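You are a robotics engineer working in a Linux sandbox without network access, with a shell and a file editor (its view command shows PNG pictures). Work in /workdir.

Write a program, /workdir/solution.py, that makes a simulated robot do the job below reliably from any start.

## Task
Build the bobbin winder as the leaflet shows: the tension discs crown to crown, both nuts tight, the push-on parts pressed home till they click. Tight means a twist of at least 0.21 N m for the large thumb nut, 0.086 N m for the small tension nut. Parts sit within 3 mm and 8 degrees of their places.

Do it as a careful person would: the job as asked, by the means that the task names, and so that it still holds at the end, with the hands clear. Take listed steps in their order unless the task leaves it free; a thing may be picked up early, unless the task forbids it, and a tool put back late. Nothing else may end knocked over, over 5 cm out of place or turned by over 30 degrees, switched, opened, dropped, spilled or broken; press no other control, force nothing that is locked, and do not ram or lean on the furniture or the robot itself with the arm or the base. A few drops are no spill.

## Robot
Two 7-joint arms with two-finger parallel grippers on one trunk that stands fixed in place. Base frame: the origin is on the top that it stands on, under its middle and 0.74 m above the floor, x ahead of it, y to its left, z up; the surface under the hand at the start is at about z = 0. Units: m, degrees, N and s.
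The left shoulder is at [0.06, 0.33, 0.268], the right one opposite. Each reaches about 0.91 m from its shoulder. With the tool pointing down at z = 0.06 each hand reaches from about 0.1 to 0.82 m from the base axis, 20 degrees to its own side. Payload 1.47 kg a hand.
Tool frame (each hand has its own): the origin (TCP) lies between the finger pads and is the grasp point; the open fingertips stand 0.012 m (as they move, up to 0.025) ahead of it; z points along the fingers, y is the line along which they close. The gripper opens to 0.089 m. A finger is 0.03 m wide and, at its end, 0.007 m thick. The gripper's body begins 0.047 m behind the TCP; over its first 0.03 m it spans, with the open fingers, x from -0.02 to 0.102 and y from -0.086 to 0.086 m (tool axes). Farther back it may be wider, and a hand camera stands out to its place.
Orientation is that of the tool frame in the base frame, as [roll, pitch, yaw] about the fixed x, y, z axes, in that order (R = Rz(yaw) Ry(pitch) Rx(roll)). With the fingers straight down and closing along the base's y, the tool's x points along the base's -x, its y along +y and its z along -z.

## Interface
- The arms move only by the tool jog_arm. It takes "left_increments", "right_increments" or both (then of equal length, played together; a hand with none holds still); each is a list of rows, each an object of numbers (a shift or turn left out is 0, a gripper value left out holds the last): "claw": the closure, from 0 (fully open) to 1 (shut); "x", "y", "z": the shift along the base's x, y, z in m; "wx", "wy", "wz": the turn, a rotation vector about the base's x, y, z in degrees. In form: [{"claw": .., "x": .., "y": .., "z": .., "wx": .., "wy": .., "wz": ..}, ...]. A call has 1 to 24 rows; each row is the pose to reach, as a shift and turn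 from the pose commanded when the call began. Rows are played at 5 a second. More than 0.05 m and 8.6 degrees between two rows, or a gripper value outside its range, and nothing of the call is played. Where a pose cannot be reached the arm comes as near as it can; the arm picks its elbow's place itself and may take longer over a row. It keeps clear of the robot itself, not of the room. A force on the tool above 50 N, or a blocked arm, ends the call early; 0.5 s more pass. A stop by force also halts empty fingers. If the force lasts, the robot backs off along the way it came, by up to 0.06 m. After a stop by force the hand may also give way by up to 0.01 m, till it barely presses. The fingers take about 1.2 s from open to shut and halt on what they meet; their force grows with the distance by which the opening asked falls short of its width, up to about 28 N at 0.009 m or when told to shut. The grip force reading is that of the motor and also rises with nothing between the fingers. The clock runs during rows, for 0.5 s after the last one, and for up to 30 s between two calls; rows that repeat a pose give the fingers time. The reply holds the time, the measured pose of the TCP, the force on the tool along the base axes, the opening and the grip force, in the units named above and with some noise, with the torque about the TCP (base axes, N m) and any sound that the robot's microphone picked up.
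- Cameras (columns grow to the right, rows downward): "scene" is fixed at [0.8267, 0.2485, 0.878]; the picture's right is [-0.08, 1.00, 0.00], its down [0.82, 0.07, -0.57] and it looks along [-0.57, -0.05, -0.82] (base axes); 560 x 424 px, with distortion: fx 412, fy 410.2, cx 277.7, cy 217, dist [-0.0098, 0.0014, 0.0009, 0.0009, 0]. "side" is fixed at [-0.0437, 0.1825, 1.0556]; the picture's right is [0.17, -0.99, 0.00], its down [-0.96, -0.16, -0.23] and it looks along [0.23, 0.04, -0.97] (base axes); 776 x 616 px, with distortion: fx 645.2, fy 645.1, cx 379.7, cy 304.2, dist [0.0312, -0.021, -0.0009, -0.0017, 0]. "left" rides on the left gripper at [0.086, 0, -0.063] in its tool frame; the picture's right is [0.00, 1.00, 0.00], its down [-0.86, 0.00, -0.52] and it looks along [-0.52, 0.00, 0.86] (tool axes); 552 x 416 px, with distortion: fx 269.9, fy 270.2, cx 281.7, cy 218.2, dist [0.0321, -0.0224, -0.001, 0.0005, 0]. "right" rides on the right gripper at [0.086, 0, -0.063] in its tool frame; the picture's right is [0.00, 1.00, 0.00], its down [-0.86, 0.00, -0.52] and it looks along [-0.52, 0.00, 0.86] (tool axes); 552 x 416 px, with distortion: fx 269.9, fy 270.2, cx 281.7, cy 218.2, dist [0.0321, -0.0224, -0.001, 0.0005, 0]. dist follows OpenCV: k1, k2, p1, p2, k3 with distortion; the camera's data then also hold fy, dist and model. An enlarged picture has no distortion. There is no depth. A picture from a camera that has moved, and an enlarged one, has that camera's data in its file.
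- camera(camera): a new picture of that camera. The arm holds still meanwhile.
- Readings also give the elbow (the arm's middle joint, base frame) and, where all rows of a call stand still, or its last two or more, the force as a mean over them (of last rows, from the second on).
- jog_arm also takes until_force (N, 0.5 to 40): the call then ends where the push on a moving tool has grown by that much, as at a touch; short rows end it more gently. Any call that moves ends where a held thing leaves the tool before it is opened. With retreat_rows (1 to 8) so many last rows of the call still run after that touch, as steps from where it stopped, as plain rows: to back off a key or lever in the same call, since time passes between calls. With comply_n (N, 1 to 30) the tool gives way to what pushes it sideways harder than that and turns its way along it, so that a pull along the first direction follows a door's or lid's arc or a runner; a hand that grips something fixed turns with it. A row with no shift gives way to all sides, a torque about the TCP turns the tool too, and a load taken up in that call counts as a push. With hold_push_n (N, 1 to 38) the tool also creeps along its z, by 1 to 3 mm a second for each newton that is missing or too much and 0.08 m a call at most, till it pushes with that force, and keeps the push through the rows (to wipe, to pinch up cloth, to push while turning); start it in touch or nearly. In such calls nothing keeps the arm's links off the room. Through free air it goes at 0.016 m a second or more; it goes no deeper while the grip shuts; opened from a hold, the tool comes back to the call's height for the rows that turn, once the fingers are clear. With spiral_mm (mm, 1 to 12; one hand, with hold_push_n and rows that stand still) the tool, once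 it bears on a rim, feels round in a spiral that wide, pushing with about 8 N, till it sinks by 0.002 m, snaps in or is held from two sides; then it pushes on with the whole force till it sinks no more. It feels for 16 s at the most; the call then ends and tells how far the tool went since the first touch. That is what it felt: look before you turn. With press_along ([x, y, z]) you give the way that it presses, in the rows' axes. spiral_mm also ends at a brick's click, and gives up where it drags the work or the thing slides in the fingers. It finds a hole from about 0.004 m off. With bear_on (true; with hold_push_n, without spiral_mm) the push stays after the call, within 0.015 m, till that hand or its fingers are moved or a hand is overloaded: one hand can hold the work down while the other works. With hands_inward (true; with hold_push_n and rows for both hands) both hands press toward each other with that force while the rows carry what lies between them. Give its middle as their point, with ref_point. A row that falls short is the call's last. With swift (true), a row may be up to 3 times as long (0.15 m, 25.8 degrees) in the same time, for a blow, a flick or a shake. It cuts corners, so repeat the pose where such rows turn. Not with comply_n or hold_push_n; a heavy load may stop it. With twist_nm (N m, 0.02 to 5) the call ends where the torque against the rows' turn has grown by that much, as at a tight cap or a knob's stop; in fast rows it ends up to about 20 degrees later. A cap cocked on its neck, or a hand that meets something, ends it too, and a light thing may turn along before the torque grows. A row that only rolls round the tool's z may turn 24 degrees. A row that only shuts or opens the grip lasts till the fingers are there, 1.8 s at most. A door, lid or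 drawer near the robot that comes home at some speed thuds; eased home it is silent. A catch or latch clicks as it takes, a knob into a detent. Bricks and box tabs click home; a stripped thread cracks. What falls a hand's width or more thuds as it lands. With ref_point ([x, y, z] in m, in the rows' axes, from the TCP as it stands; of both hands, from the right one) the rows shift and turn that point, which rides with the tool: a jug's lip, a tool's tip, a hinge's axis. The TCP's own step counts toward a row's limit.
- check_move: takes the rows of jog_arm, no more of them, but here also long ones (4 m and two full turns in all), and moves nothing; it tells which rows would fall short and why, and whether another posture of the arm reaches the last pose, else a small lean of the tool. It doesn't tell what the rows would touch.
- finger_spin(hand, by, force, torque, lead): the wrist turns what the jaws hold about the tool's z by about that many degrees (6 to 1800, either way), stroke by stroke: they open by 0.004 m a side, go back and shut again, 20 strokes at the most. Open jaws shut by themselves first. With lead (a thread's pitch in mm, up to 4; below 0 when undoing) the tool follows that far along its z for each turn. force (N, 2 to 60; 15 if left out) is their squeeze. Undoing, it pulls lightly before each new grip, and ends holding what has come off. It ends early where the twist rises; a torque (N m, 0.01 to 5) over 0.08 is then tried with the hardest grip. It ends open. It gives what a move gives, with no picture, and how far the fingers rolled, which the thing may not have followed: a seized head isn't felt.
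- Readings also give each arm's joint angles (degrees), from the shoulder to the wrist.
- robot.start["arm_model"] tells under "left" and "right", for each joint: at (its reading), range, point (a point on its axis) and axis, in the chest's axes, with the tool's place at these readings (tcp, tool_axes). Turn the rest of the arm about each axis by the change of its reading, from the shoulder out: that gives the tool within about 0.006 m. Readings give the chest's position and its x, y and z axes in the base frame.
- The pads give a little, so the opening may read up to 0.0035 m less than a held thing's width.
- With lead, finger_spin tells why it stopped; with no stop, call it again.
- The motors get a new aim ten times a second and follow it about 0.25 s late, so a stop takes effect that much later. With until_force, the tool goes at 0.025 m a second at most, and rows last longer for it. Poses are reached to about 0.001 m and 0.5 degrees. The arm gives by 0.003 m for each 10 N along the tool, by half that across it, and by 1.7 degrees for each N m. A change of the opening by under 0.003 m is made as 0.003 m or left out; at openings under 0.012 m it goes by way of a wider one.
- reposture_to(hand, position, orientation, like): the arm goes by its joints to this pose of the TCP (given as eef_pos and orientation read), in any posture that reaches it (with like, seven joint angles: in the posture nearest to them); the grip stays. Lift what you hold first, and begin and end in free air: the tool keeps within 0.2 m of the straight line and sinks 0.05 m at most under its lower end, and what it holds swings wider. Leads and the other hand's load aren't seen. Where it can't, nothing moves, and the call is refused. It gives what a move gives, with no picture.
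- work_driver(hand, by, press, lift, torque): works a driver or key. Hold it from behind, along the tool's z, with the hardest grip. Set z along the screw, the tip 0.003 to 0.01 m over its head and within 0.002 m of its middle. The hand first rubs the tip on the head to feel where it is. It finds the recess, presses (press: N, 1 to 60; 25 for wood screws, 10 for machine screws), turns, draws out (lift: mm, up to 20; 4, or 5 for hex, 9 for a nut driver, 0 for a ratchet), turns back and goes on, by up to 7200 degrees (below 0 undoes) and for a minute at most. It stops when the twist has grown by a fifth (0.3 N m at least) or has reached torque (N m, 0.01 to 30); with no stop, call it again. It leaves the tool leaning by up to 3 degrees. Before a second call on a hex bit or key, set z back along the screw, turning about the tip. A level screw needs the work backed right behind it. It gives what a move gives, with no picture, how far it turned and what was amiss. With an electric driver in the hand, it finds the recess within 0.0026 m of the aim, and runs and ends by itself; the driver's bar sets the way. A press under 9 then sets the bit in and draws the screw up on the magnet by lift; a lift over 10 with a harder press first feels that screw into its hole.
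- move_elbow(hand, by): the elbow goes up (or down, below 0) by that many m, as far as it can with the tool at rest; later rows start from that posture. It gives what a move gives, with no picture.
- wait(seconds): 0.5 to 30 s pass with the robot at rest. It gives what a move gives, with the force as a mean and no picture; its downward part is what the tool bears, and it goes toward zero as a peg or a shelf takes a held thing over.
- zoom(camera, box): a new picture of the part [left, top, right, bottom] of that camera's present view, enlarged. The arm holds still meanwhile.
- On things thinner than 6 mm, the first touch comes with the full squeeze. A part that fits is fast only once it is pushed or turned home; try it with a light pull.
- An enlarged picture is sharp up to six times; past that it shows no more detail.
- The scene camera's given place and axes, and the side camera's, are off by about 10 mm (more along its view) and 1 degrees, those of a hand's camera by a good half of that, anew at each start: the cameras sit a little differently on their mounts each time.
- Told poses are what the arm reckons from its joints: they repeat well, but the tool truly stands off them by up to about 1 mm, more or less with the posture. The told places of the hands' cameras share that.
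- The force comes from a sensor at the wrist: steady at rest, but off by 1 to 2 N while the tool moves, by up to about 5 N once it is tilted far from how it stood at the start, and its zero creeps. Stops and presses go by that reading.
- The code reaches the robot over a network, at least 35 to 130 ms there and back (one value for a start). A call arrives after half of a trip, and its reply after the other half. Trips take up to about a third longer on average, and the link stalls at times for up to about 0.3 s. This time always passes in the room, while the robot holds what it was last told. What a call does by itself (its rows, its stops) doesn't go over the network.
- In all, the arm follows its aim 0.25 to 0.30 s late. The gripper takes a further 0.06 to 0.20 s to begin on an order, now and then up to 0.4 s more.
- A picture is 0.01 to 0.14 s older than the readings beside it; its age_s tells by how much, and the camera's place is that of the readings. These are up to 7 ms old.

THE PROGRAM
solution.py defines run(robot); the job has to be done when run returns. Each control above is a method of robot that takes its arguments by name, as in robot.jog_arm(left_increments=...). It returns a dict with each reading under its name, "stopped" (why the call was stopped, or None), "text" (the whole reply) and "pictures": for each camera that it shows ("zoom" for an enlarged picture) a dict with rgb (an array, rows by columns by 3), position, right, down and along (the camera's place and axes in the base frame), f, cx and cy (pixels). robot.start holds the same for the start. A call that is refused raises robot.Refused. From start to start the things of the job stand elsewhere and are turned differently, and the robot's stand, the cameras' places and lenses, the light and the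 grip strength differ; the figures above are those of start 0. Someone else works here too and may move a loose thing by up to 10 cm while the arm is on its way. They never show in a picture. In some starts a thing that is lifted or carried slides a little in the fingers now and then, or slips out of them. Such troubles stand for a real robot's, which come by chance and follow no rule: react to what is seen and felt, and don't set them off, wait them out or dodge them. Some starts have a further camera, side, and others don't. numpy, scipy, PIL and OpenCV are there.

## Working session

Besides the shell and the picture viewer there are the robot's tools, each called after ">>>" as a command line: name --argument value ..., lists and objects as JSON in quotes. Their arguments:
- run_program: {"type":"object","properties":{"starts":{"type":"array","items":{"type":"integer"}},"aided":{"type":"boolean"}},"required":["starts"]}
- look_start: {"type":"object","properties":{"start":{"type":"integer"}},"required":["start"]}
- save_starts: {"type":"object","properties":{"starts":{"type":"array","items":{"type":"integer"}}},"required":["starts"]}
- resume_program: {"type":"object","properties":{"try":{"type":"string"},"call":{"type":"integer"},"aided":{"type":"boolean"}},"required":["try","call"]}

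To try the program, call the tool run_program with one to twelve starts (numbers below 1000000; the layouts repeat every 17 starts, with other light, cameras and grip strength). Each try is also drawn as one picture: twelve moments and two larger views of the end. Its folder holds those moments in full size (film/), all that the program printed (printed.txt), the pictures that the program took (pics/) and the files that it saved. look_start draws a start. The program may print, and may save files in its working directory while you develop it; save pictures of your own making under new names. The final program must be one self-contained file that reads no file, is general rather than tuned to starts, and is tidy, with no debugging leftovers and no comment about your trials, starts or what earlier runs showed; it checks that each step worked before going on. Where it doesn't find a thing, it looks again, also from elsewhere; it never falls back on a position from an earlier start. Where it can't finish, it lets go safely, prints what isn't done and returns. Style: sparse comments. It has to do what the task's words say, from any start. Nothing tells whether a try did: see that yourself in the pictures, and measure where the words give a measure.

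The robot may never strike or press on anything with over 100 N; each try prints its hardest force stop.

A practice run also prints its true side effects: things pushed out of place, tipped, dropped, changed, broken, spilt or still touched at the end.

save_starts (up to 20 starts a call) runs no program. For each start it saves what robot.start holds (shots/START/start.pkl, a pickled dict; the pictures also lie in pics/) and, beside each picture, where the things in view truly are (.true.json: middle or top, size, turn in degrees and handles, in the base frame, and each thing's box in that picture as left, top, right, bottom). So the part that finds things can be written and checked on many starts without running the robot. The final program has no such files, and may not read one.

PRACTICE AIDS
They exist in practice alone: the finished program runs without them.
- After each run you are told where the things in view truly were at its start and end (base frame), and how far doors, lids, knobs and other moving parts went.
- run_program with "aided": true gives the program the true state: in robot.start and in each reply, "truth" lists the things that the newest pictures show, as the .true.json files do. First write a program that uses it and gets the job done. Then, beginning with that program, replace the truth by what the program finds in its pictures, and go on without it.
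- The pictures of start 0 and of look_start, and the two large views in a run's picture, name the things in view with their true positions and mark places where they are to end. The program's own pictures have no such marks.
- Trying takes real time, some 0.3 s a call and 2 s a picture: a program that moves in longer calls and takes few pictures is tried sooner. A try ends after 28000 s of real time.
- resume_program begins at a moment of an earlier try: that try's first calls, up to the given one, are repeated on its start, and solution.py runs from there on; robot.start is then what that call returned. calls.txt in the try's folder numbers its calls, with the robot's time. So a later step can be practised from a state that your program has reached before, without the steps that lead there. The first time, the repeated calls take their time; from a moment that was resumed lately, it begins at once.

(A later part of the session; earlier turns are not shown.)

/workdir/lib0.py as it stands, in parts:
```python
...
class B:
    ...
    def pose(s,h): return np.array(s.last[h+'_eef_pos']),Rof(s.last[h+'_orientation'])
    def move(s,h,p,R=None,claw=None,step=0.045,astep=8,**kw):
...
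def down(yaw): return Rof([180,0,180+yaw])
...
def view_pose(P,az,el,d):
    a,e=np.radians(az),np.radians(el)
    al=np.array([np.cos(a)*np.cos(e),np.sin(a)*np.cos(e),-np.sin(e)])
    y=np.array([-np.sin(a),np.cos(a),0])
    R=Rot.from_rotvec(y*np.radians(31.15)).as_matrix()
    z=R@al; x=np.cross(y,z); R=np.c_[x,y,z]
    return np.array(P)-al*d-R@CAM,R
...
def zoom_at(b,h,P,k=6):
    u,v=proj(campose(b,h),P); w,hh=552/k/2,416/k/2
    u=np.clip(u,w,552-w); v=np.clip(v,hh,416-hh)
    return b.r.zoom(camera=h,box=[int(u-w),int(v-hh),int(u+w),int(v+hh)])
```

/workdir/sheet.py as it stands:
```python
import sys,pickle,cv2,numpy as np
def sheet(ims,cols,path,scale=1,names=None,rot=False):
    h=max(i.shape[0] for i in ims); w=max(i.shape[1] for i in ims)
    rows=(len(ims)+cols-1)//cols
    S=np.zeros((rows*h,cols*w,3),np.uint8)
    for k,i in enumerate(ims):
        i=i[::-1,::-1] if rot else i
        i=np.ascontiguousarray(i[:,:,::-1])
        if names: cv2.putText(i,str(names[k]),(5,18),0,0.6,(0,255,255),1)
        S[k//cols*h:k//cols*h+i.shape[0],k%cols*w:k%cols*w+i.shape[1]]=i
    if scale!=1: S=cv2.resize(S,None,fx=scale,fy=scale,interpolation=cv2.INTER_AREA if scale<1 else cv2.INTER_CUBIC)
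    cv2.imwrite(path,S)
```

>>> run_program --starts '[3]' --aided true

```text
start 3: the program ran to its end; ended at 40 s after 40 calls; force stops 0; side effects: none; picture: runs/004_start3/film.png
truly, at the start (base frame, m): axle bush middle [0.417, 0.122, 0.012], turned 162.0 degrees; drive wheel middle [0.417, 0.393, 0.013], turned -12.0 degrees; flat washer middle [0.28, 0.01, 0.021], turned -90.0 degrees; bobbin spindle middle [0.445, 0.254, 0.018], turned 60.0 degrees; steel bobbin middle [0.501, 0.179, 0.006], turned -55.0 degrees; tension disc middle [0.28, -0.045, 0.022], turned -90.0 degrees; tension disc middle [0.28, -0.1, 0.022], turned -90.0 degrees; tension spring middle [0.324, -0.058, 0.019], turned -79.0 degrees; felt pad middle [0.335, 0.01, 0.022], turned -90.0 degrees; mint thread spool middle [0.489, 0.089, 0.028], turned 119.0 degrees; large thumb nut middle [0.281, 0.552, 0.008], turned -81.0 degrees; crank knob middle [0.174, 0.341, 0.01], turned -138.0 degrees; rubber tyre middle [0.335, -0.1, 0.024], turned -90.0 degrees; small tension nut middle [0.322, 0.416, 0.006], turned -7.0 degrees; guide post middle [0.459, -0.041, 0.007], turned 17.0 degrees; spool pin middle [0.39, 0.01, 0.047], turned -90.0 degrees
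truly, at the end (base frame, m): axle bush middle [0.417, 0.122, 0.012], turned 162.0 degrees; drive wheel middle [0.417, 0.393, 0.013], turned -12.0 degrees; flat washer middle [0.28, 0.01, 0.021], turned -90.0 degrees; bobbin spindle middle [0.445, 0.254, 0.018], turned 60.0 degrees; steel bobbin middle [0.501, 0.179, 0.006], turned -55.0 degrees; tension disc middle [0.28, -0.045, 0.022], turned -90.0 degrees; tension disc middle [0.28, -0.1, 0.022], turned -90.0 degrees; tension spring middle [0.324, -0.058, 0.019], turned -79.0 degrees; felt pad middle [0.335, 0.01, 0.022], turned -90.0 degrees; mint thread spool middle [0.489, 0.089, 0.028], turned 119.0 degrees; large thumb nut middle [0.281, 0.552, 0.008], turned -81.0 degrees; crank knob middle [0.174, 0.341, 0.01], turned -138.0 degrees; rubber tyre middle [0.335, -0.1, 0.024], turned -90.0 degrees; small tension nut middle [0.322, 0.416, 0.006], turned -7.0 degrees; guide post middle [0.459, -0.041, 0.007], turned 17.0 degrees; spool pin middle [0.39, 0.01, 0.047], turned -90.0 degrees
 -0.045, 0.02] 70 35 0.22 err [-0.0002  0.0007 -0.0002] [-0.5, 0.0, -0.2] [106.9, -102.6, -78.1, 155.4, -89.1, 82.9, -169.2] None
right [0.335, -0.1, 0.02] 70 25 0.22 err [0.0325 0.0417 0.0067] [-0.4, -0.1, -0.1] [89.1, -92.2, -82.3, 164.3, -84.9, 66.4, -175.0] None
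right [0.28, -0.1, 0.02] 70 20 0.22 err [0.0846 0.0465 0.0148] [-0.3, 0.2, 0.0] [88.3, -106.3, -84.0, 165.8, -90.1, 78.6, -175.4] None
right [0.28, -0.045, 0.02] 60 25 0.22 err [ 0.0306 -0.0068  0.0018] [-0.3, -0.1, -0.2] [75.6, -95.7, -86.6, 180.8, -94.4, 64.5, -164.9] None
right [0.28, 0.01, 0.02] 60 25 0.22 err [ 0.0002 -0.0002  0.0003] [-0.6, -0.1, -0.1] [102.2, -93.1, -84.8, 178.1, -107.8, 68.0, -135.9] None
right [0.328, -0.052, 0.02] 60 25 0.22 err [ 0.     -0.0001 -0.0002] [-0.5, -0.3, 0.0] [76.4, -94.0, -89.2, 179.1, -98.8, 61.5, -162.4] None
right [0.335, 0.01, 0.02] 60 30 0.22 err [-0.0007 -0.0009 -0.0002] [-0.3, -0.1, 0.0] [111.0, -90.3, -80.4, 165.6, -98.8, 69.6, -140.2] None
right [0.39, 0.01, 0.02] 60 25 0.22 err [ 0.      0.0013 -0.0005] [-0.5, 0.0, 0.0] [107.5, -92.2, -87.5, 161.2, -105.7, 63.9, -147.8] None
right [0.39, 0.01, 0.08] 60 25 0.22 err [-0.0001 -0.0006  0.0008] [-0.4, -0.2, -0.1] [108.4, -92.5, -73.5, 159.8, -92.2, 68.2, -149.0] None
right [0.335, -0.045, 0.02] 60 62 0.26 err [ 0.0003 -0.0003 -0.    ] [0.1, 0.1, 0.0] [134.3, -70.7, -67.0, 135.1, -58.5, 94.0, -146.1] None
right [0.33, 0.2, 0.02] 70 25 0.3 err [-0.0005  0.001   0.0001] [-0.3, 0.0, -0.1] [136.3, -80.4, -80.1, 152.6, -100.7, 61.2, -133.9] None
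right [0.29, 0.145, 0.035] 70 22 0.26 err [ 0.0007 -0.0013 -0.0011] [-0.3, 0.0, -0.2] [127.7, -82.8, -81.9, 161.9, -106.7, 58.6, -131.6] None
right [0.325, 0.205, 0.02] 70 22 0.26 err [0.0008 0.0001 0.001 ] [-0.4, -0.1, -0.2] [142.8, -82.2, -87.3, 148.5, -111.1, 58.3, -129.7] None
right [0.325, 0.275, 0.035] 70 22 0.26 err [-0.0012  0.0004  0.0004] [-0.5, -0.1, 0.0] [158.4, -80.9, -86.4, 136.7, -110.0, 61.2, -126.4] None
left [0.281, 0.552, 0.008] 45 45 0.22 err [-0.      0.0002  0.0007] [0.1, 0.2, 0.4] [6.3, -81.9, -59.2, 172.6, -68.6, 76.3, -133.3] None
left [0.322, 0.416, 0.006] 20 50 0.22 err [-0.0001 -0.0012 -0.0001] [-0.2, 0.0, 0.1] [27.6, -77.9, -51.5, 173.9, -56.8, 75.3, -136.2] None
left [0.174, 0.341, 0.01] -48 88 0.22 err [0.0001 0.0014 0.0007] [-0.2, -0.3, 0.0] [77.3, -58.8, -51.0, 162.8, -37.2, 98.6, -165.7] None
left [0.174, 0.341, 0.01] 132 80 0.22 err [ 0.0301 -0.0325 -0.0029] [0.3, -0.4, 0.0] [97.2, -85.3, -52.7, 167.9, -47.9, 120.7, -175.3] None
```

```bash
cd /workdir; python3 -c "
from sheet import *
o=pickle.load(open('runs/004_start3/out.pkl','rb'))
n=list(o)
sheet([o[k]['rgb'] for k in n[:9]],3,'v/a.png',rot=True,names=n[:9])
sheet([o[k]['rgb'] for k in n[9:18]],3,'v/b.png',rot=True,names=n[9:18])
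"
```

```text
(no output)
```

View /workdir/v/a.png

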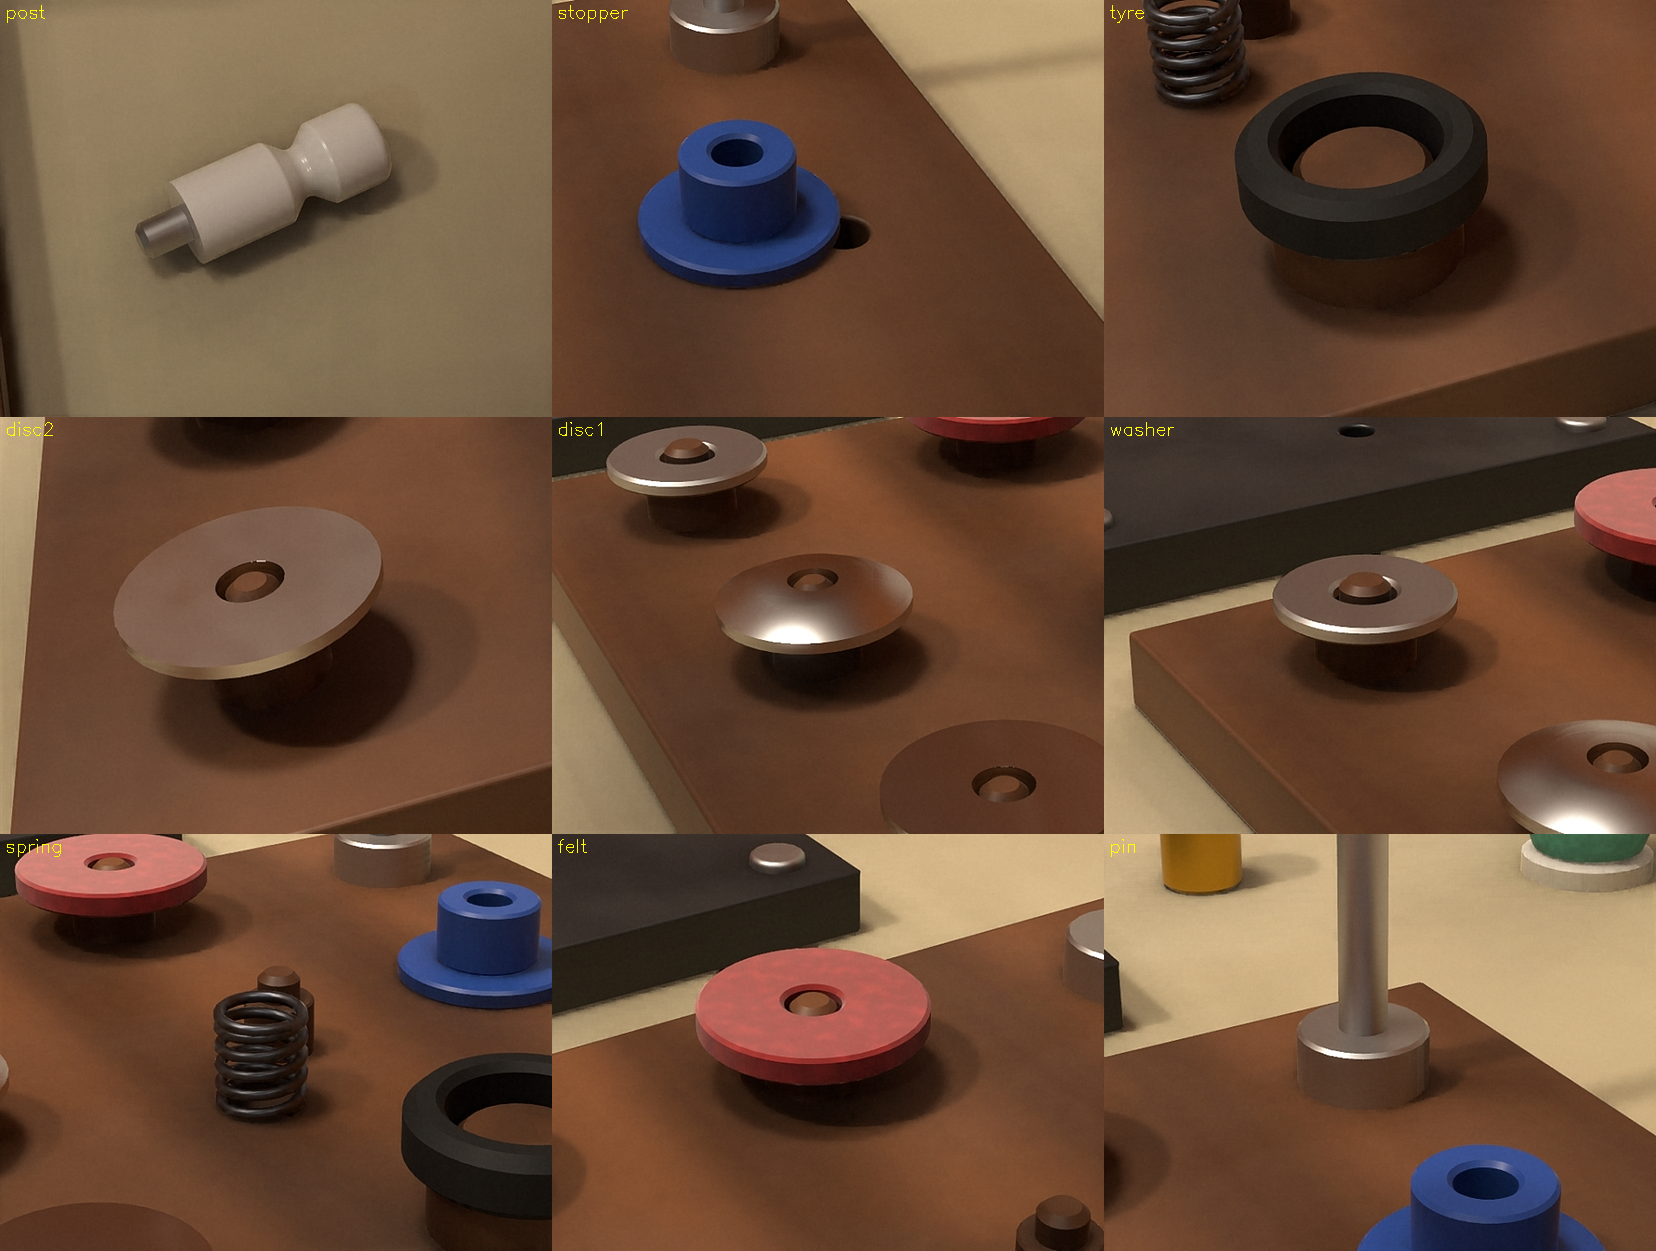

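View /workdir/v/b.png

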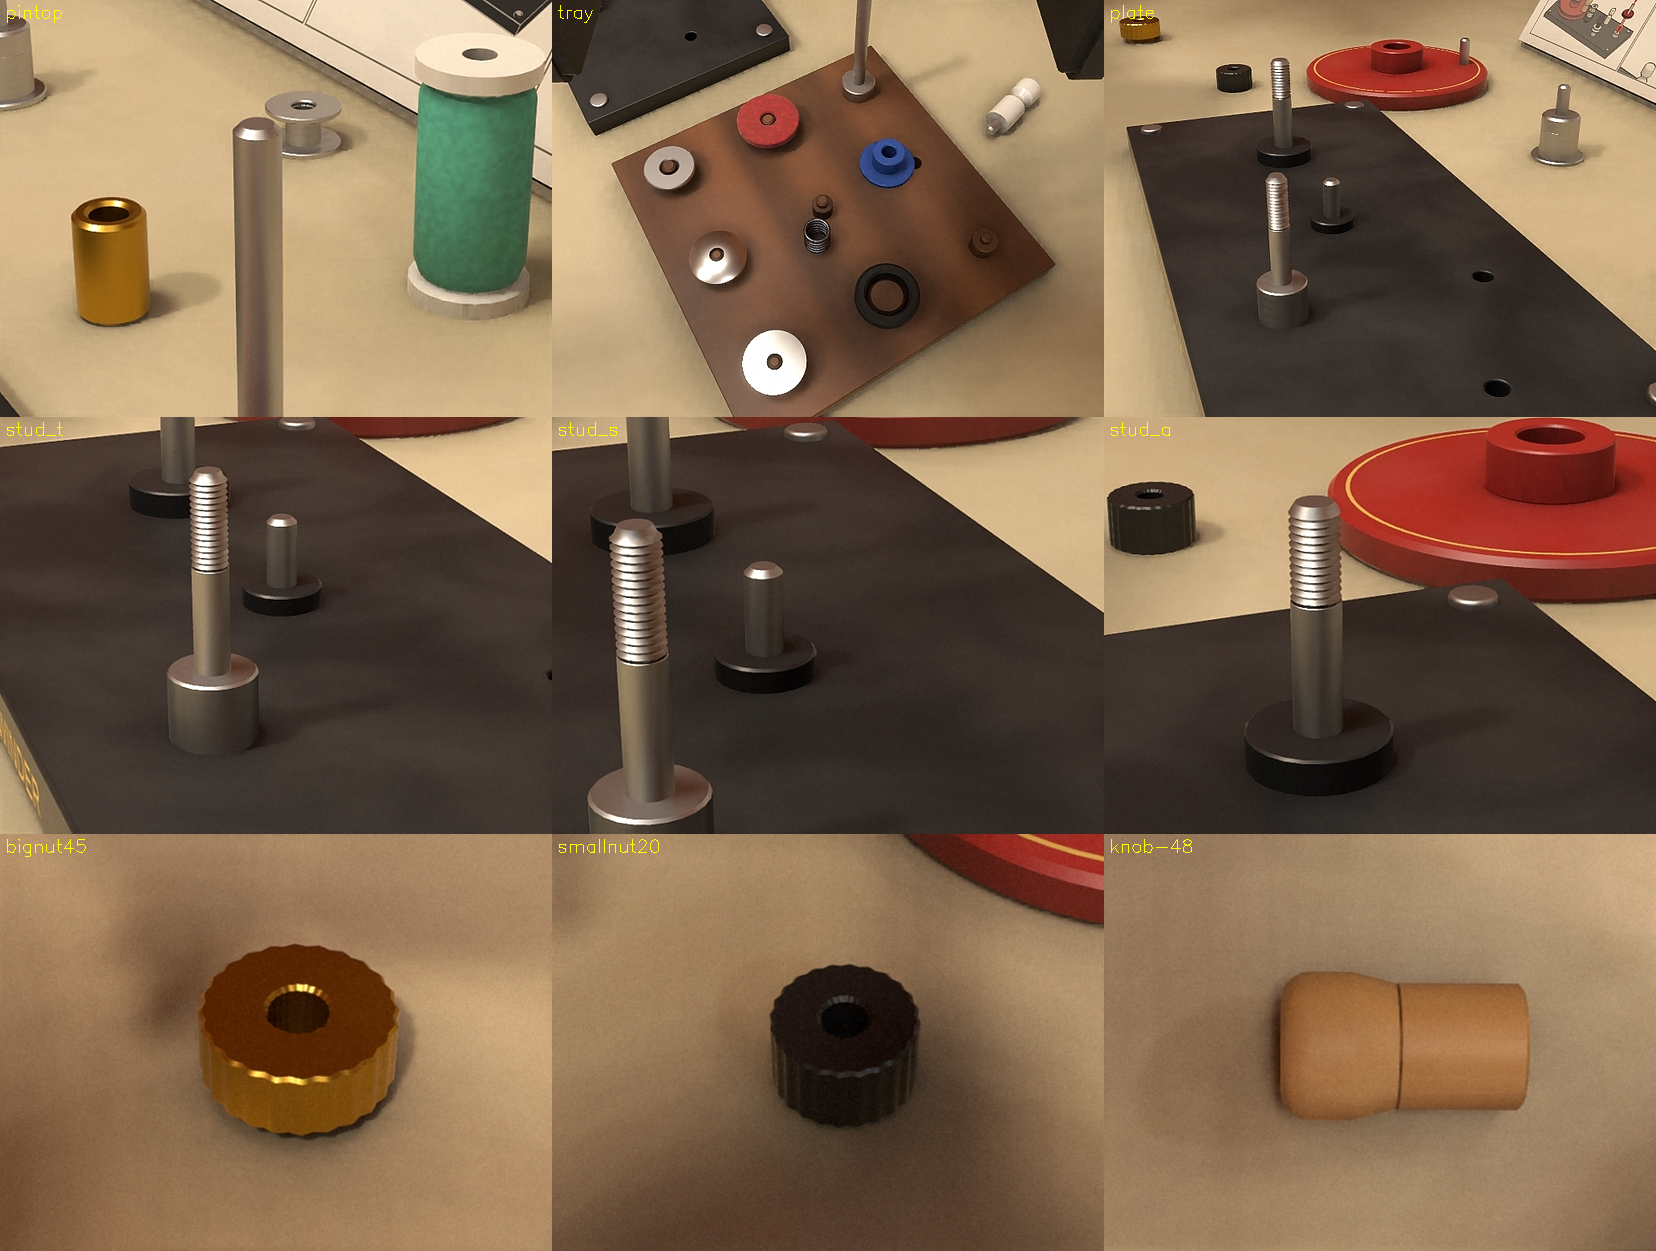

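```bash
cd /workdir
cat > kin0.py <<'E'
class Chain:
    def __init__(s,start,h):
        m=start['arm_model'][h]; c=np.array(start['chest position'])
        s.at=np.radians(m['at']); s.lim=np.radians(m['range']); s.pt=np.array(m['point'])+c
        s.ax=np.array(m['axis'],float); s.ax/=np.linalg.norm(s.ax,axis=1)[:,None]
        s.tcp=np.array(m['tcp'])+c; s.R=np.array(m['tool_axes']).T
        s.K=[np.cross(np.eye(3),a) for a in s.ax]
    def fk(s,q):
        q=np.atleast_2d(q); n=len(q); R=np.tile(np.eye(3),(n,1,1)); t=np.zeros((n,3)); P=[];A=[];F=[]
        for j in range(7):
            P.append(R@s.pt[j]+t); A.append(R@s.ax[j])
            d=(q[:,j]-s.at[j])[:,None,None]
            R=R@(np.eye(3)+np.sin(d)*s.K[j]+(1-np.cos(d))*(s.K[j]@s.K[j])); t=P[-1]-R@s.pt[j]
        return R@s.tcp+t,R@s.R,np.stack(P,1),np.stack(A,1)
    def ik(s,p,R,q,rest=None,it=40):
        q=np.atleast_2d(q).copy()
        for k in range(it):
            tp,tR,P,A=s.fk(q)
            e=np.c_[p-tp,0.3*Rot.from_matrix(R@tR.transpose(0,2,1)).as_rotvec()]
            J=np.concatenate([np.cross(A,tp[:,None]-P),0.3*A],2)
            z=np.zeros_like(q) if rest is None or k>it-8 else 0.3*(rest[0]-q)*rest[1]
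            e2=e-np.einsum('nj,njk->nk',z,J)
            d=z+np.einsum('njk,nk->nj',J,np.linalg.solve(J.transpose(0,2,1)@J+1e-4*np.eye(6),e2[...,None])[...,0])
            d*=np.minimum(1,0.5/(np.abs(d).max(1)+1e-9))[:,None]
            q=np.clip(q+d,s.lim[:,0]+0.05,s.lim[:,1]-0.05)
        return q,np.linalg.norm(e,axis=1)<1e-3
def repose(b,C,h,p,R):
    q0=np.radians(b.last[h+'_joint angles'])
    seeds=np.tile(q0,(7,1)); seeds[1:,6]=np.linspace(-2.6,2.6,6)
    q,ok=C[h].ik(np.array(p),R,seeds,rest=(np.zeros(7),np.array([0,0,1,0,1,0,0])))
    if not ok.any(): print('no ik',p); return None
    q=q[ok]; q=q[np.argmin(np.abs(q[:,[2,4]]).sum(1)+0.01*np.abs(q-q0).sum(1))]
    t=b.last['t']
    try: r=b.r.reposture_to(hand=h,position=[float(x) for x in p],orientation=[float(x) for x in Rot.from_matrix(R).as_euler('xyz',degrees=True)],like=[float(x) for x in np.degrees(q)])
    except b.r.Refused as e: print('refused',np.round(p,3),np.degrees(q).round(),e); return None
    b.last=r
    print('rep',h,np.round(p,3),'dq',np.abs(np.degrees(q-q0)).max().round(),'dt',round(r['t']-t,1),'want',np.degrees(q).round(1),'diff',(r[h+'_joint angles']-np.degrees(q)).round(1),'err',(1000*(r[h+'_eef_pos']-np.array(p))).round(1),r['stopped'])
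    return r
E
cat lib0.py kin0.py > solution.py; cat >> solution.py <<'E'
def run(robot):
    T0=time.time()
    b=B(robot); out={}; C={h:Chain(robot.start,h) for h in ('left','right')}
    def snap(name,r,h,c='zoom'): out[name]=dict(r['pictures'][c],tcp=b.pose(h),hand=h,width=b.last[h+'_width'],q=b.last[h+'_joint angles'])
    def rows(h,rs,**k):
        b.last=robot.jog_arm(**{h+'_increments':rs},**k); return b.last
    r=repose(b,C,'right',[0.3,-0.3,0.25],down(0)); print(r['text'])
    P=np.array([0.335,0.2,0.012])
    for h in ('left','right'):
        for k,(az,el,d) in enumerate([(0,58.85,0.26),(60,58.85,0.26),(120,58.85,0.26),(-60,58.85,0.26),(-120,58.85,0.26),(180,58.85,0.26),(0,85,0.28),(90,85,0.28),(0,58.85,0.36),(90,40,0.3) if h=='right' else (-90,40,0.3)]):
            if repose(b,C,h,*view_pose(P,az,el,d)) is None: continue
            b.last=robot.wait(seconds=0.5)
            snap(f'{h}{k}',zoom_at(b,h,P,1.6),h)
        if h=='left':
            repose(b,C,h,[0.4,0.52,0.1],down(0))
            for c in (0,0.2,0.4,0.5,0.6,0.7,0.8,0.9,1.0):
                r=rows(h,[{'claw':c}]*3); w=r[h+'_width']
                b.move(h,[0.4,0.52,0.03]); f0=b.last[h+'_contact_force']
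                r=rows(h,[{'z':-0.001*i} for i in range(1,25)],until_force=3)
                r2=robot.wait(seconds=0.5); b.last=r2
                print(c,w,r[h+'_finger_force'],f0,r[h+'_eef_pos'],r[h+'_contact_force'],r2[h+'_eef_pos'],r2[h+'_contact_force'],r['stopped'])
                b.move(h,[0.4,0.52,0.06])
                if c in (0,0.4,0.7,1.0): snap(f'fing{c}',robot.zoom(camera=h,box=[102,146,462,416]),h)
            print(r['text'])
            rows(h,[{'claw':0}]*3)
            repose(b,C,h,[0.3,0.55,0.25],down(0))
    print('real',time.time()-T0)
    pickle.dump(out,open('out.pkl','wb'))
E
```

```text
(no output)
```

>>> run_program --starts '[3]'

```text
start 3: the program ran to its end; ended at 145 s after 105 calls; force stops 0; side effects: none; picture: runs/005_start3/film.png
truly, at the start (base frame, m): axle bush middle [0.417, 0.122, 0.012], turned 162.0 degrees; drive wheel middle [0.417, 0.393, 0.013], turned -12.0 degrees; flat washer middle [0.28, 0.01, 0.021], turned -90.0 degrees; bobbin spindle middle [0.445, 0.254, 0.018], turned 60.0 degrees; steel bobbin middle [0.501, 0.179, 0.006], turned -55.0 degrees; tension disc middle [0.28, -0.045, 0.022], turned -90.0 degrees; tension disc middle [0.28, -0.1, 0.022], turned -90.0 degrees; tension spring middle [0.324, -0.058, 0.019], turned -79.0 degrees; felt pad middle [0.335, 0.01, 0.022], turned -90.0 degrees; mint thread spool middle [0.489, 0.089, 0.028], turned 119.0 degrees; large thumb nut middle [0.281, 0.552, 0.008], turned -81.0 degrees; crank knob middle [0.174, 0.341, 0.01], turned -138.0 degrees; rubber tyre middle [0.335, -0.1, 0.024], turned -90.0 degrees; small tension nut middle [0.322, 0.416, 0.006], turned -7.0 degrees; guide post middle [0.459, -0.041, 0.007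], turned 17.0 degrees; spool pin middle [0.39, 0.01, 0.047], turned -90.0 degrees
truly, at the end (base frame, m): axle bush middle [0.417, 0.122, 0.012], turned 162.0 degrees; drive wheel middle [0.417, 0.393, 0.013], turned -12.0 degrees; flat washer middle [0.28, 0.01, 0.021], turned -90.0 degrees; bobbin spindle middle [0.445, 0.254, 0.018], turned 60.0 degrees; steel bobbin middle [0.501, 0.179, 0.006], turned -55.0 degrees; tension disc middle [0.28, -0.045, 0.022], turned -90.0 degrees; tension disc middle [0.28, -0.1, 0.022], turned -90.0 degrees; tension spring middle [0.324, -0.058, 0.019], turned -79.0 degrees; felt pad middle [0.335, 0.01, 0.022], turned -90.0 degrees; mint thread spool middle [0.489, 0.089, 0.028], turned 119.0 degrees; large thumb nut middle [0.281, 0.552, 0.008], turned -81.0 degrees; crank knob middle [0.174, 0.341, 0.01], turned -138.0 degrees; rubber tyre middle [0.335, -0.1, 0.024], turned -90.0 degrees; small tension nut middle [0.322, 0.416, 0.006], turned -7.0 degrees; guide post middle [0.459, -0.041, 0.007], turned 17.0 degrees; spool pin middle [0.39, 0.01, 0.047], turned -90.0 degrees
lies on the row's line, as far along as the tool got
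t: 104.0
left_eef_pos: [0.4005, 0.5203, 0.0245]
left_orientation: [180.0, -0.1, -180.0]
left_contact_force: [-0.6, -0.6, 0.3]
left_ft_torque: [0.06, -0.07, -0.01]
left_width: 0.0
left_finger_force: 22.4
left_joint angles: [-21.2, 9.4, -7.6, 145.7, 2.9, 25.1, 148.6]
left_elbow: [0.1501, 0.3716, 0.5492]
right_eef_pos: [0.2999, -0.2998, 0.2498]
right_orientation: [179.8, -0.1, -179.9]
right_contact_force: [0.2, -0.1, -0.2]
right_ft_torque: [0.01, 0.03, 0.0]
right_width: 0.0889
right_finger_force: 0.2
right_joint angles: [10.9, -48.6, -3.0, 152.0, -2.1, 76.6, -170.7]
right_elbow: [-0.1209, -0.3678, 0.5011]
left joints allow a turn about the tool's z of: [360.0, -30.0]
chest position: [0.0, -0.0002, 0.2679]
chest axes: [[1.0, 0.0, 0.0], [0.0, 1.0, 0.0], [0.0, 0.0, 1.0]]
stopped in row 8 (left hand): the force on the tool changed by as much as was asked; the commanded pose now lies on the row's line, as far along as the tool got
rep left [0.3  0.55 0.25] dq 37.0 dt 1.5 want [-42.5 -29.3  -0.  140.6  -0.   68.7 137.5] diff [-0.4 -0.3  0.1  0.3  0.3 -0.3 -0.6] err [-0.6  0.4 -0.1] None
rep right [0.287 0.2   0.172] dq 72.0 dt 3.0 want [  66.8   23.1    0.    95.9   -0.    61.  -113.1] diff [-2.3 -0.   2.7 -0.1 -1.3  0.2  0.8] err [ 0.4 -0.7  0.4] None
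no ik [0.31075355 0.15800392 0.17151216]
rep right [0.359 0.158 0.172] dq 231.0 dt 6.1 want [ 58.5  22.4   0.   97.   -0.   60.6 118.5] diff [ 0.8 -0.2 -0.9  0.3  0.4 -0.2 -0.3] err [-0.3  0.2  0.3] None
rep right [0.311 0.242 0.172] dq 172.0 dt 4.1 want [ 66.3  33.1  -0.   80.6   0.   66.3 -53.7] diff [-1.3  0.   2.   0.  -1.3  0.1  0.8] err [-0.6  0.3 -0.4] None
rep right [0.359 0.242 0.172] dq 55.0 dt 1.9 want [62.4 38.   0.  72.6  0.  69.4  2.4] diff [-0.6 -0.1  1.   0.3 -0.8 -0.3  0.6] err [-0.3 -0.1 -0.6] None
rep right [0.383 0.2   0.172] dq 56.0 dt 2.0 want [58.6 32.3  0.  81.8 -0.  65.9 58.6] diff [ 0.4 -0.2 -0.5  0.4  0.1 -0.3 -0.1] err [ 0.1 -0.4  0.1] None
rep right [0.36  0.2   0.196] dq 185.0 dt 4.4 want [  47.2   45.5    9.3   57.3   14.5   93.  -126.5] diff [-1.3  0.3  2.5  0.  -1.4 -0.1  0.9] err [-0.6  0.3 -0.5] None
no ik [0.335      0.22502819 0.19648084]
refused [0.235 0.2   0.257] [  72.   16.    0.   92.   -0.   72. -108.] it found no way there; nothing moved
rep right [0.335 0.072 0.173] dq 253.0 dt 5.8 want [ 53.2  -1.5  -0.8 133.3  20.2  34.8 127.2] diff [ 2.5 -0.1 -2.5  0.2  0.2 -0.4 -0.1] err [ 0.1  0.1 -0.4] None
real 75.63213992118835
```

```bash
cd /workdir; cat $(ls -d runs/* | tail -1)/printed.txt | head -60
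```

```text
rep right [ 0.3  -0.3   0.25] dq 36.0 dt 2.3 want [   8.2  -48.6   -0.8  152.1   -0.6   76.6 -172.1] diff [ 2.6 -0.1 -2.2  0.  -1.5  0.   1.3] err [-0.3  0.1 -0.2] None
t: 2.3
left_eef_pos: [0.3833, 0.259, 0.3391]
left_orientation: [-180.0, -0.1, -179.9]
left_contact_force: [-0.1, -0.2, 0.0]
left_ft_torque: [0.03, -0.02, 0.0]
left_width: 0.0889
left_finger_force: 0.1
left_joint angles: [66.5, -39.4, -37.4, 124.3, -22.7, 89.0, -143.6]
left_elbow: [0.0279, 0.4838, 0.521]
right_eef_pos: [0.2997, -0.2999, 0.2498]
right_orientation: [179.8, -0.1, -179.9]
right_contact_force: [0.2, 0.0, -0.2]
right_ft_torque: [0.01, 0.03, 0.01]
right_width: 0.0889
right_finger_force: 0.1
right_joint angles: [10.8, -48.7, -3.0, 152.1, -2.1, 76.6, -170.8]
right_elbow: [-0.122, -0.367, 0.5008]
chest position: [0.0, -0.0002, 0.2679]
chest axes: [[1.0, 0.0, 0.0], [0.0, 1.0, 0.0], [0.0, 0.0, 1.0]]
rep left [0.287 0.2   0.172] dq 37.0 dt 1.6 want [ 3.000e+01 -4.030e+01 -1.000e-01  1.608e+02 -1.000e-01  5.950e+01
 -1.501e+02] diff [ 1.4  0.2 -1.2 -0.1 -1.1 -0.1  1. ] err [ 0.5 -0.4  0.1] None
rep left [0.311 0.158 0.172] dq 64.0 dt 2.1 want [ 34.4 -29.4   0.  154.    0.   55.4 -85.6] diff [ 0.1  0.4 -0.  -0.3 -0.2  0.1 -0. ] err [ 0.6 -0.1  0.2] None
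rep left [0.359 0.158 0.172] dq 56.0 dt 1.9 want [ 29.9 -20.2  -0.  146.9  -0.   53.3 -30.1] diff [-0.7  0.2  0.6 -0.2  0.4  0.2 -0.6] err [-0.1 -0.   0.3] None
rep left [0.311 0.242 0.172] dq 170.0 dt 4.1 want [ 19.3 -39.    0.  160.1   0.   58.9 139.3] diff [-1.2 -0.1  1.1  0.   0.9 -0.1 -0.9] err [ 0.3 -0.1  0.1] None
rep left [0.359 0.242 0.172] dq 62.0 dt 2.1 want [ 16.4 -27.5  -0.  152.6  -0.   54.9  76.4] diff [-1.1  0.3  1.  -0.3  0.6  0.3 -0.6] err [ 0.2 -0.2  0.3] None
rep left [0.383 0.2   0.172] dq 54.0 dt 1.9 want [ 21.9 -19.4   0.  146.3   0.   53.1  21.9] diff [ 0.   0.2 -0.  -0.3 -0.   0.3  0. ] err [ 0.1 -0.3  0.4] None
rep left [0.36  0.2   0.196] dq 187.0 dt 4.5 want [  18.3   -4.8   -0.5  126.4    7.7   83.4 -164.8] diff [ 4.9 -0.1 -4.8  0.1 -0.1 -0.1  0.4] err [-0.1 -0.4  0.3] None
rep left [0.335 0.225 0.196] dq 70.0 dt 2.2 want [ 18.9 -38.2 -14.8 158.4  20.2  57.2 -93.8] diff [-0.   0.3  0.1 -0.1  0.1  0.2 -0.1] err [ 0.  -0.  -0.2] None
rep left [0.235 0.2   0.257] dq 49.0 dt 1.7 want [ 3.670e+01 -5.470e+01 -1.000e-01  1.535e+02 -1.000e-01  8.110e+01
 -1.433e+02] diff [ 1.8 -0.1 -1.1 -0.  -1.1 -0.   0.9] err [0.3 0.  0.7] None
rep left [0.335 0.328 0.173] dq 213.0 dt 5.0 want [ -3.6 -33.8  -9.3 157.2  15.3  60.8  70.8] diff [-1.2  0.3  1.1 -0.1  1.   0.2 -0.9] err [ 0.5 -0.1 -0. ] None
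rep left [0.4  0.52 0.1 ] dq 81.0 dt 2.4 want [-29.2  -3.    0.  143.8   0.   39.2 150.8] diff [ 2.9  0.1 -2.8 -0.1 -0.4  0.   0.5] err [ 0.1 -0.1 -0.4] None
0 0.0889 0.0 [-0.4, 0.0, 0.2] [0.3999, 0.5205, 0.0123] [-0.8, -0.3, 0.8] [0.4, 0.5206, 0.0123] [-0.7, -0.5, 0.5] stopped in row 21 (left hand): the force on the tool changed by as much as was asked; the commanded pose now lies on the row's line, as far along as the tool got
0.2 0.0707 0.1 [-0.5, -0.3, -0.1] [0.4005, 0.5202, 0.0186] [-0.3, 0.0, 0.6] [0.4005, 0.5202, 0.0186] [-0.2, -0.2, 0.3] stopped in row 14 (left hand): the force on the tool changed by as much as was asked; the commanded pose now lies on the row's line, as far along as the tool got
0.4 0.0528 0.3 [-0.2, 0.0, 0.0] [0.4002, 0.5201, 0.0223] [-0.6, -0.4, 0.6] [0.4003, 0.5201, 0.0224] [-0.3, -0.2, 0.5] stopped in row 10 (left hand): the force on the tool changed by as much as was asked; the commanded pose now lies on the row's line, as far along as the tool got
0.5 0.0448 0.0 [-0.7, -0.1, 0.2] [0.4005, 0.5202, 0.0235] [-0.3, -0.2, 0.2] [0.4005, 0.5202, 0.0235] [0.0, -0.5, 0.1] stopped in row 9 (left hand): the force on the tool changed by as much as was asked; the commanded pose now lies on the row's line, as far along as the tool got
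0.6 0.036 0.0 [-0.4, 0.0, 0.2] [0.4006, 0.5198, 0.0247] [-0.5, -0.1, 0.1] [0.4005, 0.5198, 0.0247] [-0.6, -0.2, 0.1] stopped in row 7 (left hand): the force on the tool changed by as much as was asked; the commanded pose now lies on the row's line, as far along as the tool got
0.7 0.0269 0.3 [-0.4, -0.3, -0.3] [0.4003, 0.5205, 0.0254] [-0.5, -0.1, 0.2] [0.4003, 0.5205, 0.0254] [-0.2, -0.1, -0.1] stopped in row 7 (left hand): the force on the tool changed by as much as was asked; the commanded pose now lies on the row's line, as far along as the tool got
0.8 0.0178 0.1 [-0.3, -0.4, 0.0] [0.4001, 0.5206, 0.0252] [-0.6, 0.0, 0.6] [0.4001, 0.5207, 0.0252] [-0.7, -0.1, 0.3] stopped in row 7 (left hand): the force on the tool changed by as much as was asked; the commanded pose now lies on the row's line, as far along as the tool got
0.9 0.008 0.1 [0.0, -0.1, -0.2] [0.4001, 0.5202, 0.025] [-0.6, 0.0, 0.2] [0.4002, 0.5203, 0.025] [-0.3, -0.1, 0.1] stopped in row 7 (left hand): the force on the tool changed by as much as was asked; the commanded pose now lies on the row's line, as far along as the tool got
1.0 0.0 22.4 [-0.1, -0.2, 0.1] [0.4005, 0.5203, 0.0245] [-0.6, -0.6, 0.3] [0.4005, 0.5204, 0.0244] [-0.4, -0.5, 0.1] stopped in row 8 (left hand): the force on the tool changed by as much as was asked; the commanded pose now lies on the row's line, as far along as the tool got
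t: 104.0
left_eef_pos: [0.4005, 0.5203, 0.0245]
left_orientation: [180.0, -0.1, -180.0]
left_contact_force: [-0.6, -0.6, 0.3]
left_ft_torque: [0.06, -0.07, -0.01]
left_width: 0.0
left_finger_force: 22.4
left_joint angles: [-21.2, 9.4, -7.6, 145.7, 2.9, 25.1, 148.6]
left_elbow: [0.1501, 0.3716, 0.5492]
right_eef_pos: [0.2999, -0.2998, 0.2498]
right_orientation: [179.8, -0.1, -179.9]
right_contact_force: [0.2, -0.1, -0.2]
right_ft_torque: [0.01, 0.03, 0.0]
right_width: 0.0889
right_finger_force: 0.2
right_joint angles: [10.9, -48.6, -3.0, 152.0, -2.1, 76.6, -170.7]
right_elbow: [-0.1209, -0.3678, 0.5011]
left joints allow a turn about the tool's z of: [360.0, -30.0]
```

```bash
cd /workdir
python3 -c "
from sheet import *
o=pickle.load(open('runs/005_start3/out.pkl','rb'))
print(list(o)); print(o['left0']['f'],o['left0']['cx'],o['left0']['cy'])
n=['left0','left6','right0','fing0','fing0.7','fing1.0']
sheet([o[k]['rgb'] for k in n],3,'v/a.png',names=n)
"
```

```text
['left0', 'left1', 'left2', 'left3', 'left4', 'left5', 'left6', 'left7', 'left8', 'left9', 'fing0', 'fing0.4', 'fing0.7', 'fing1.0', 'right0', 'right2', 'right3', 'right4', 'right5', 'right6', 'right9']
435.9 276.5 210.2
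```

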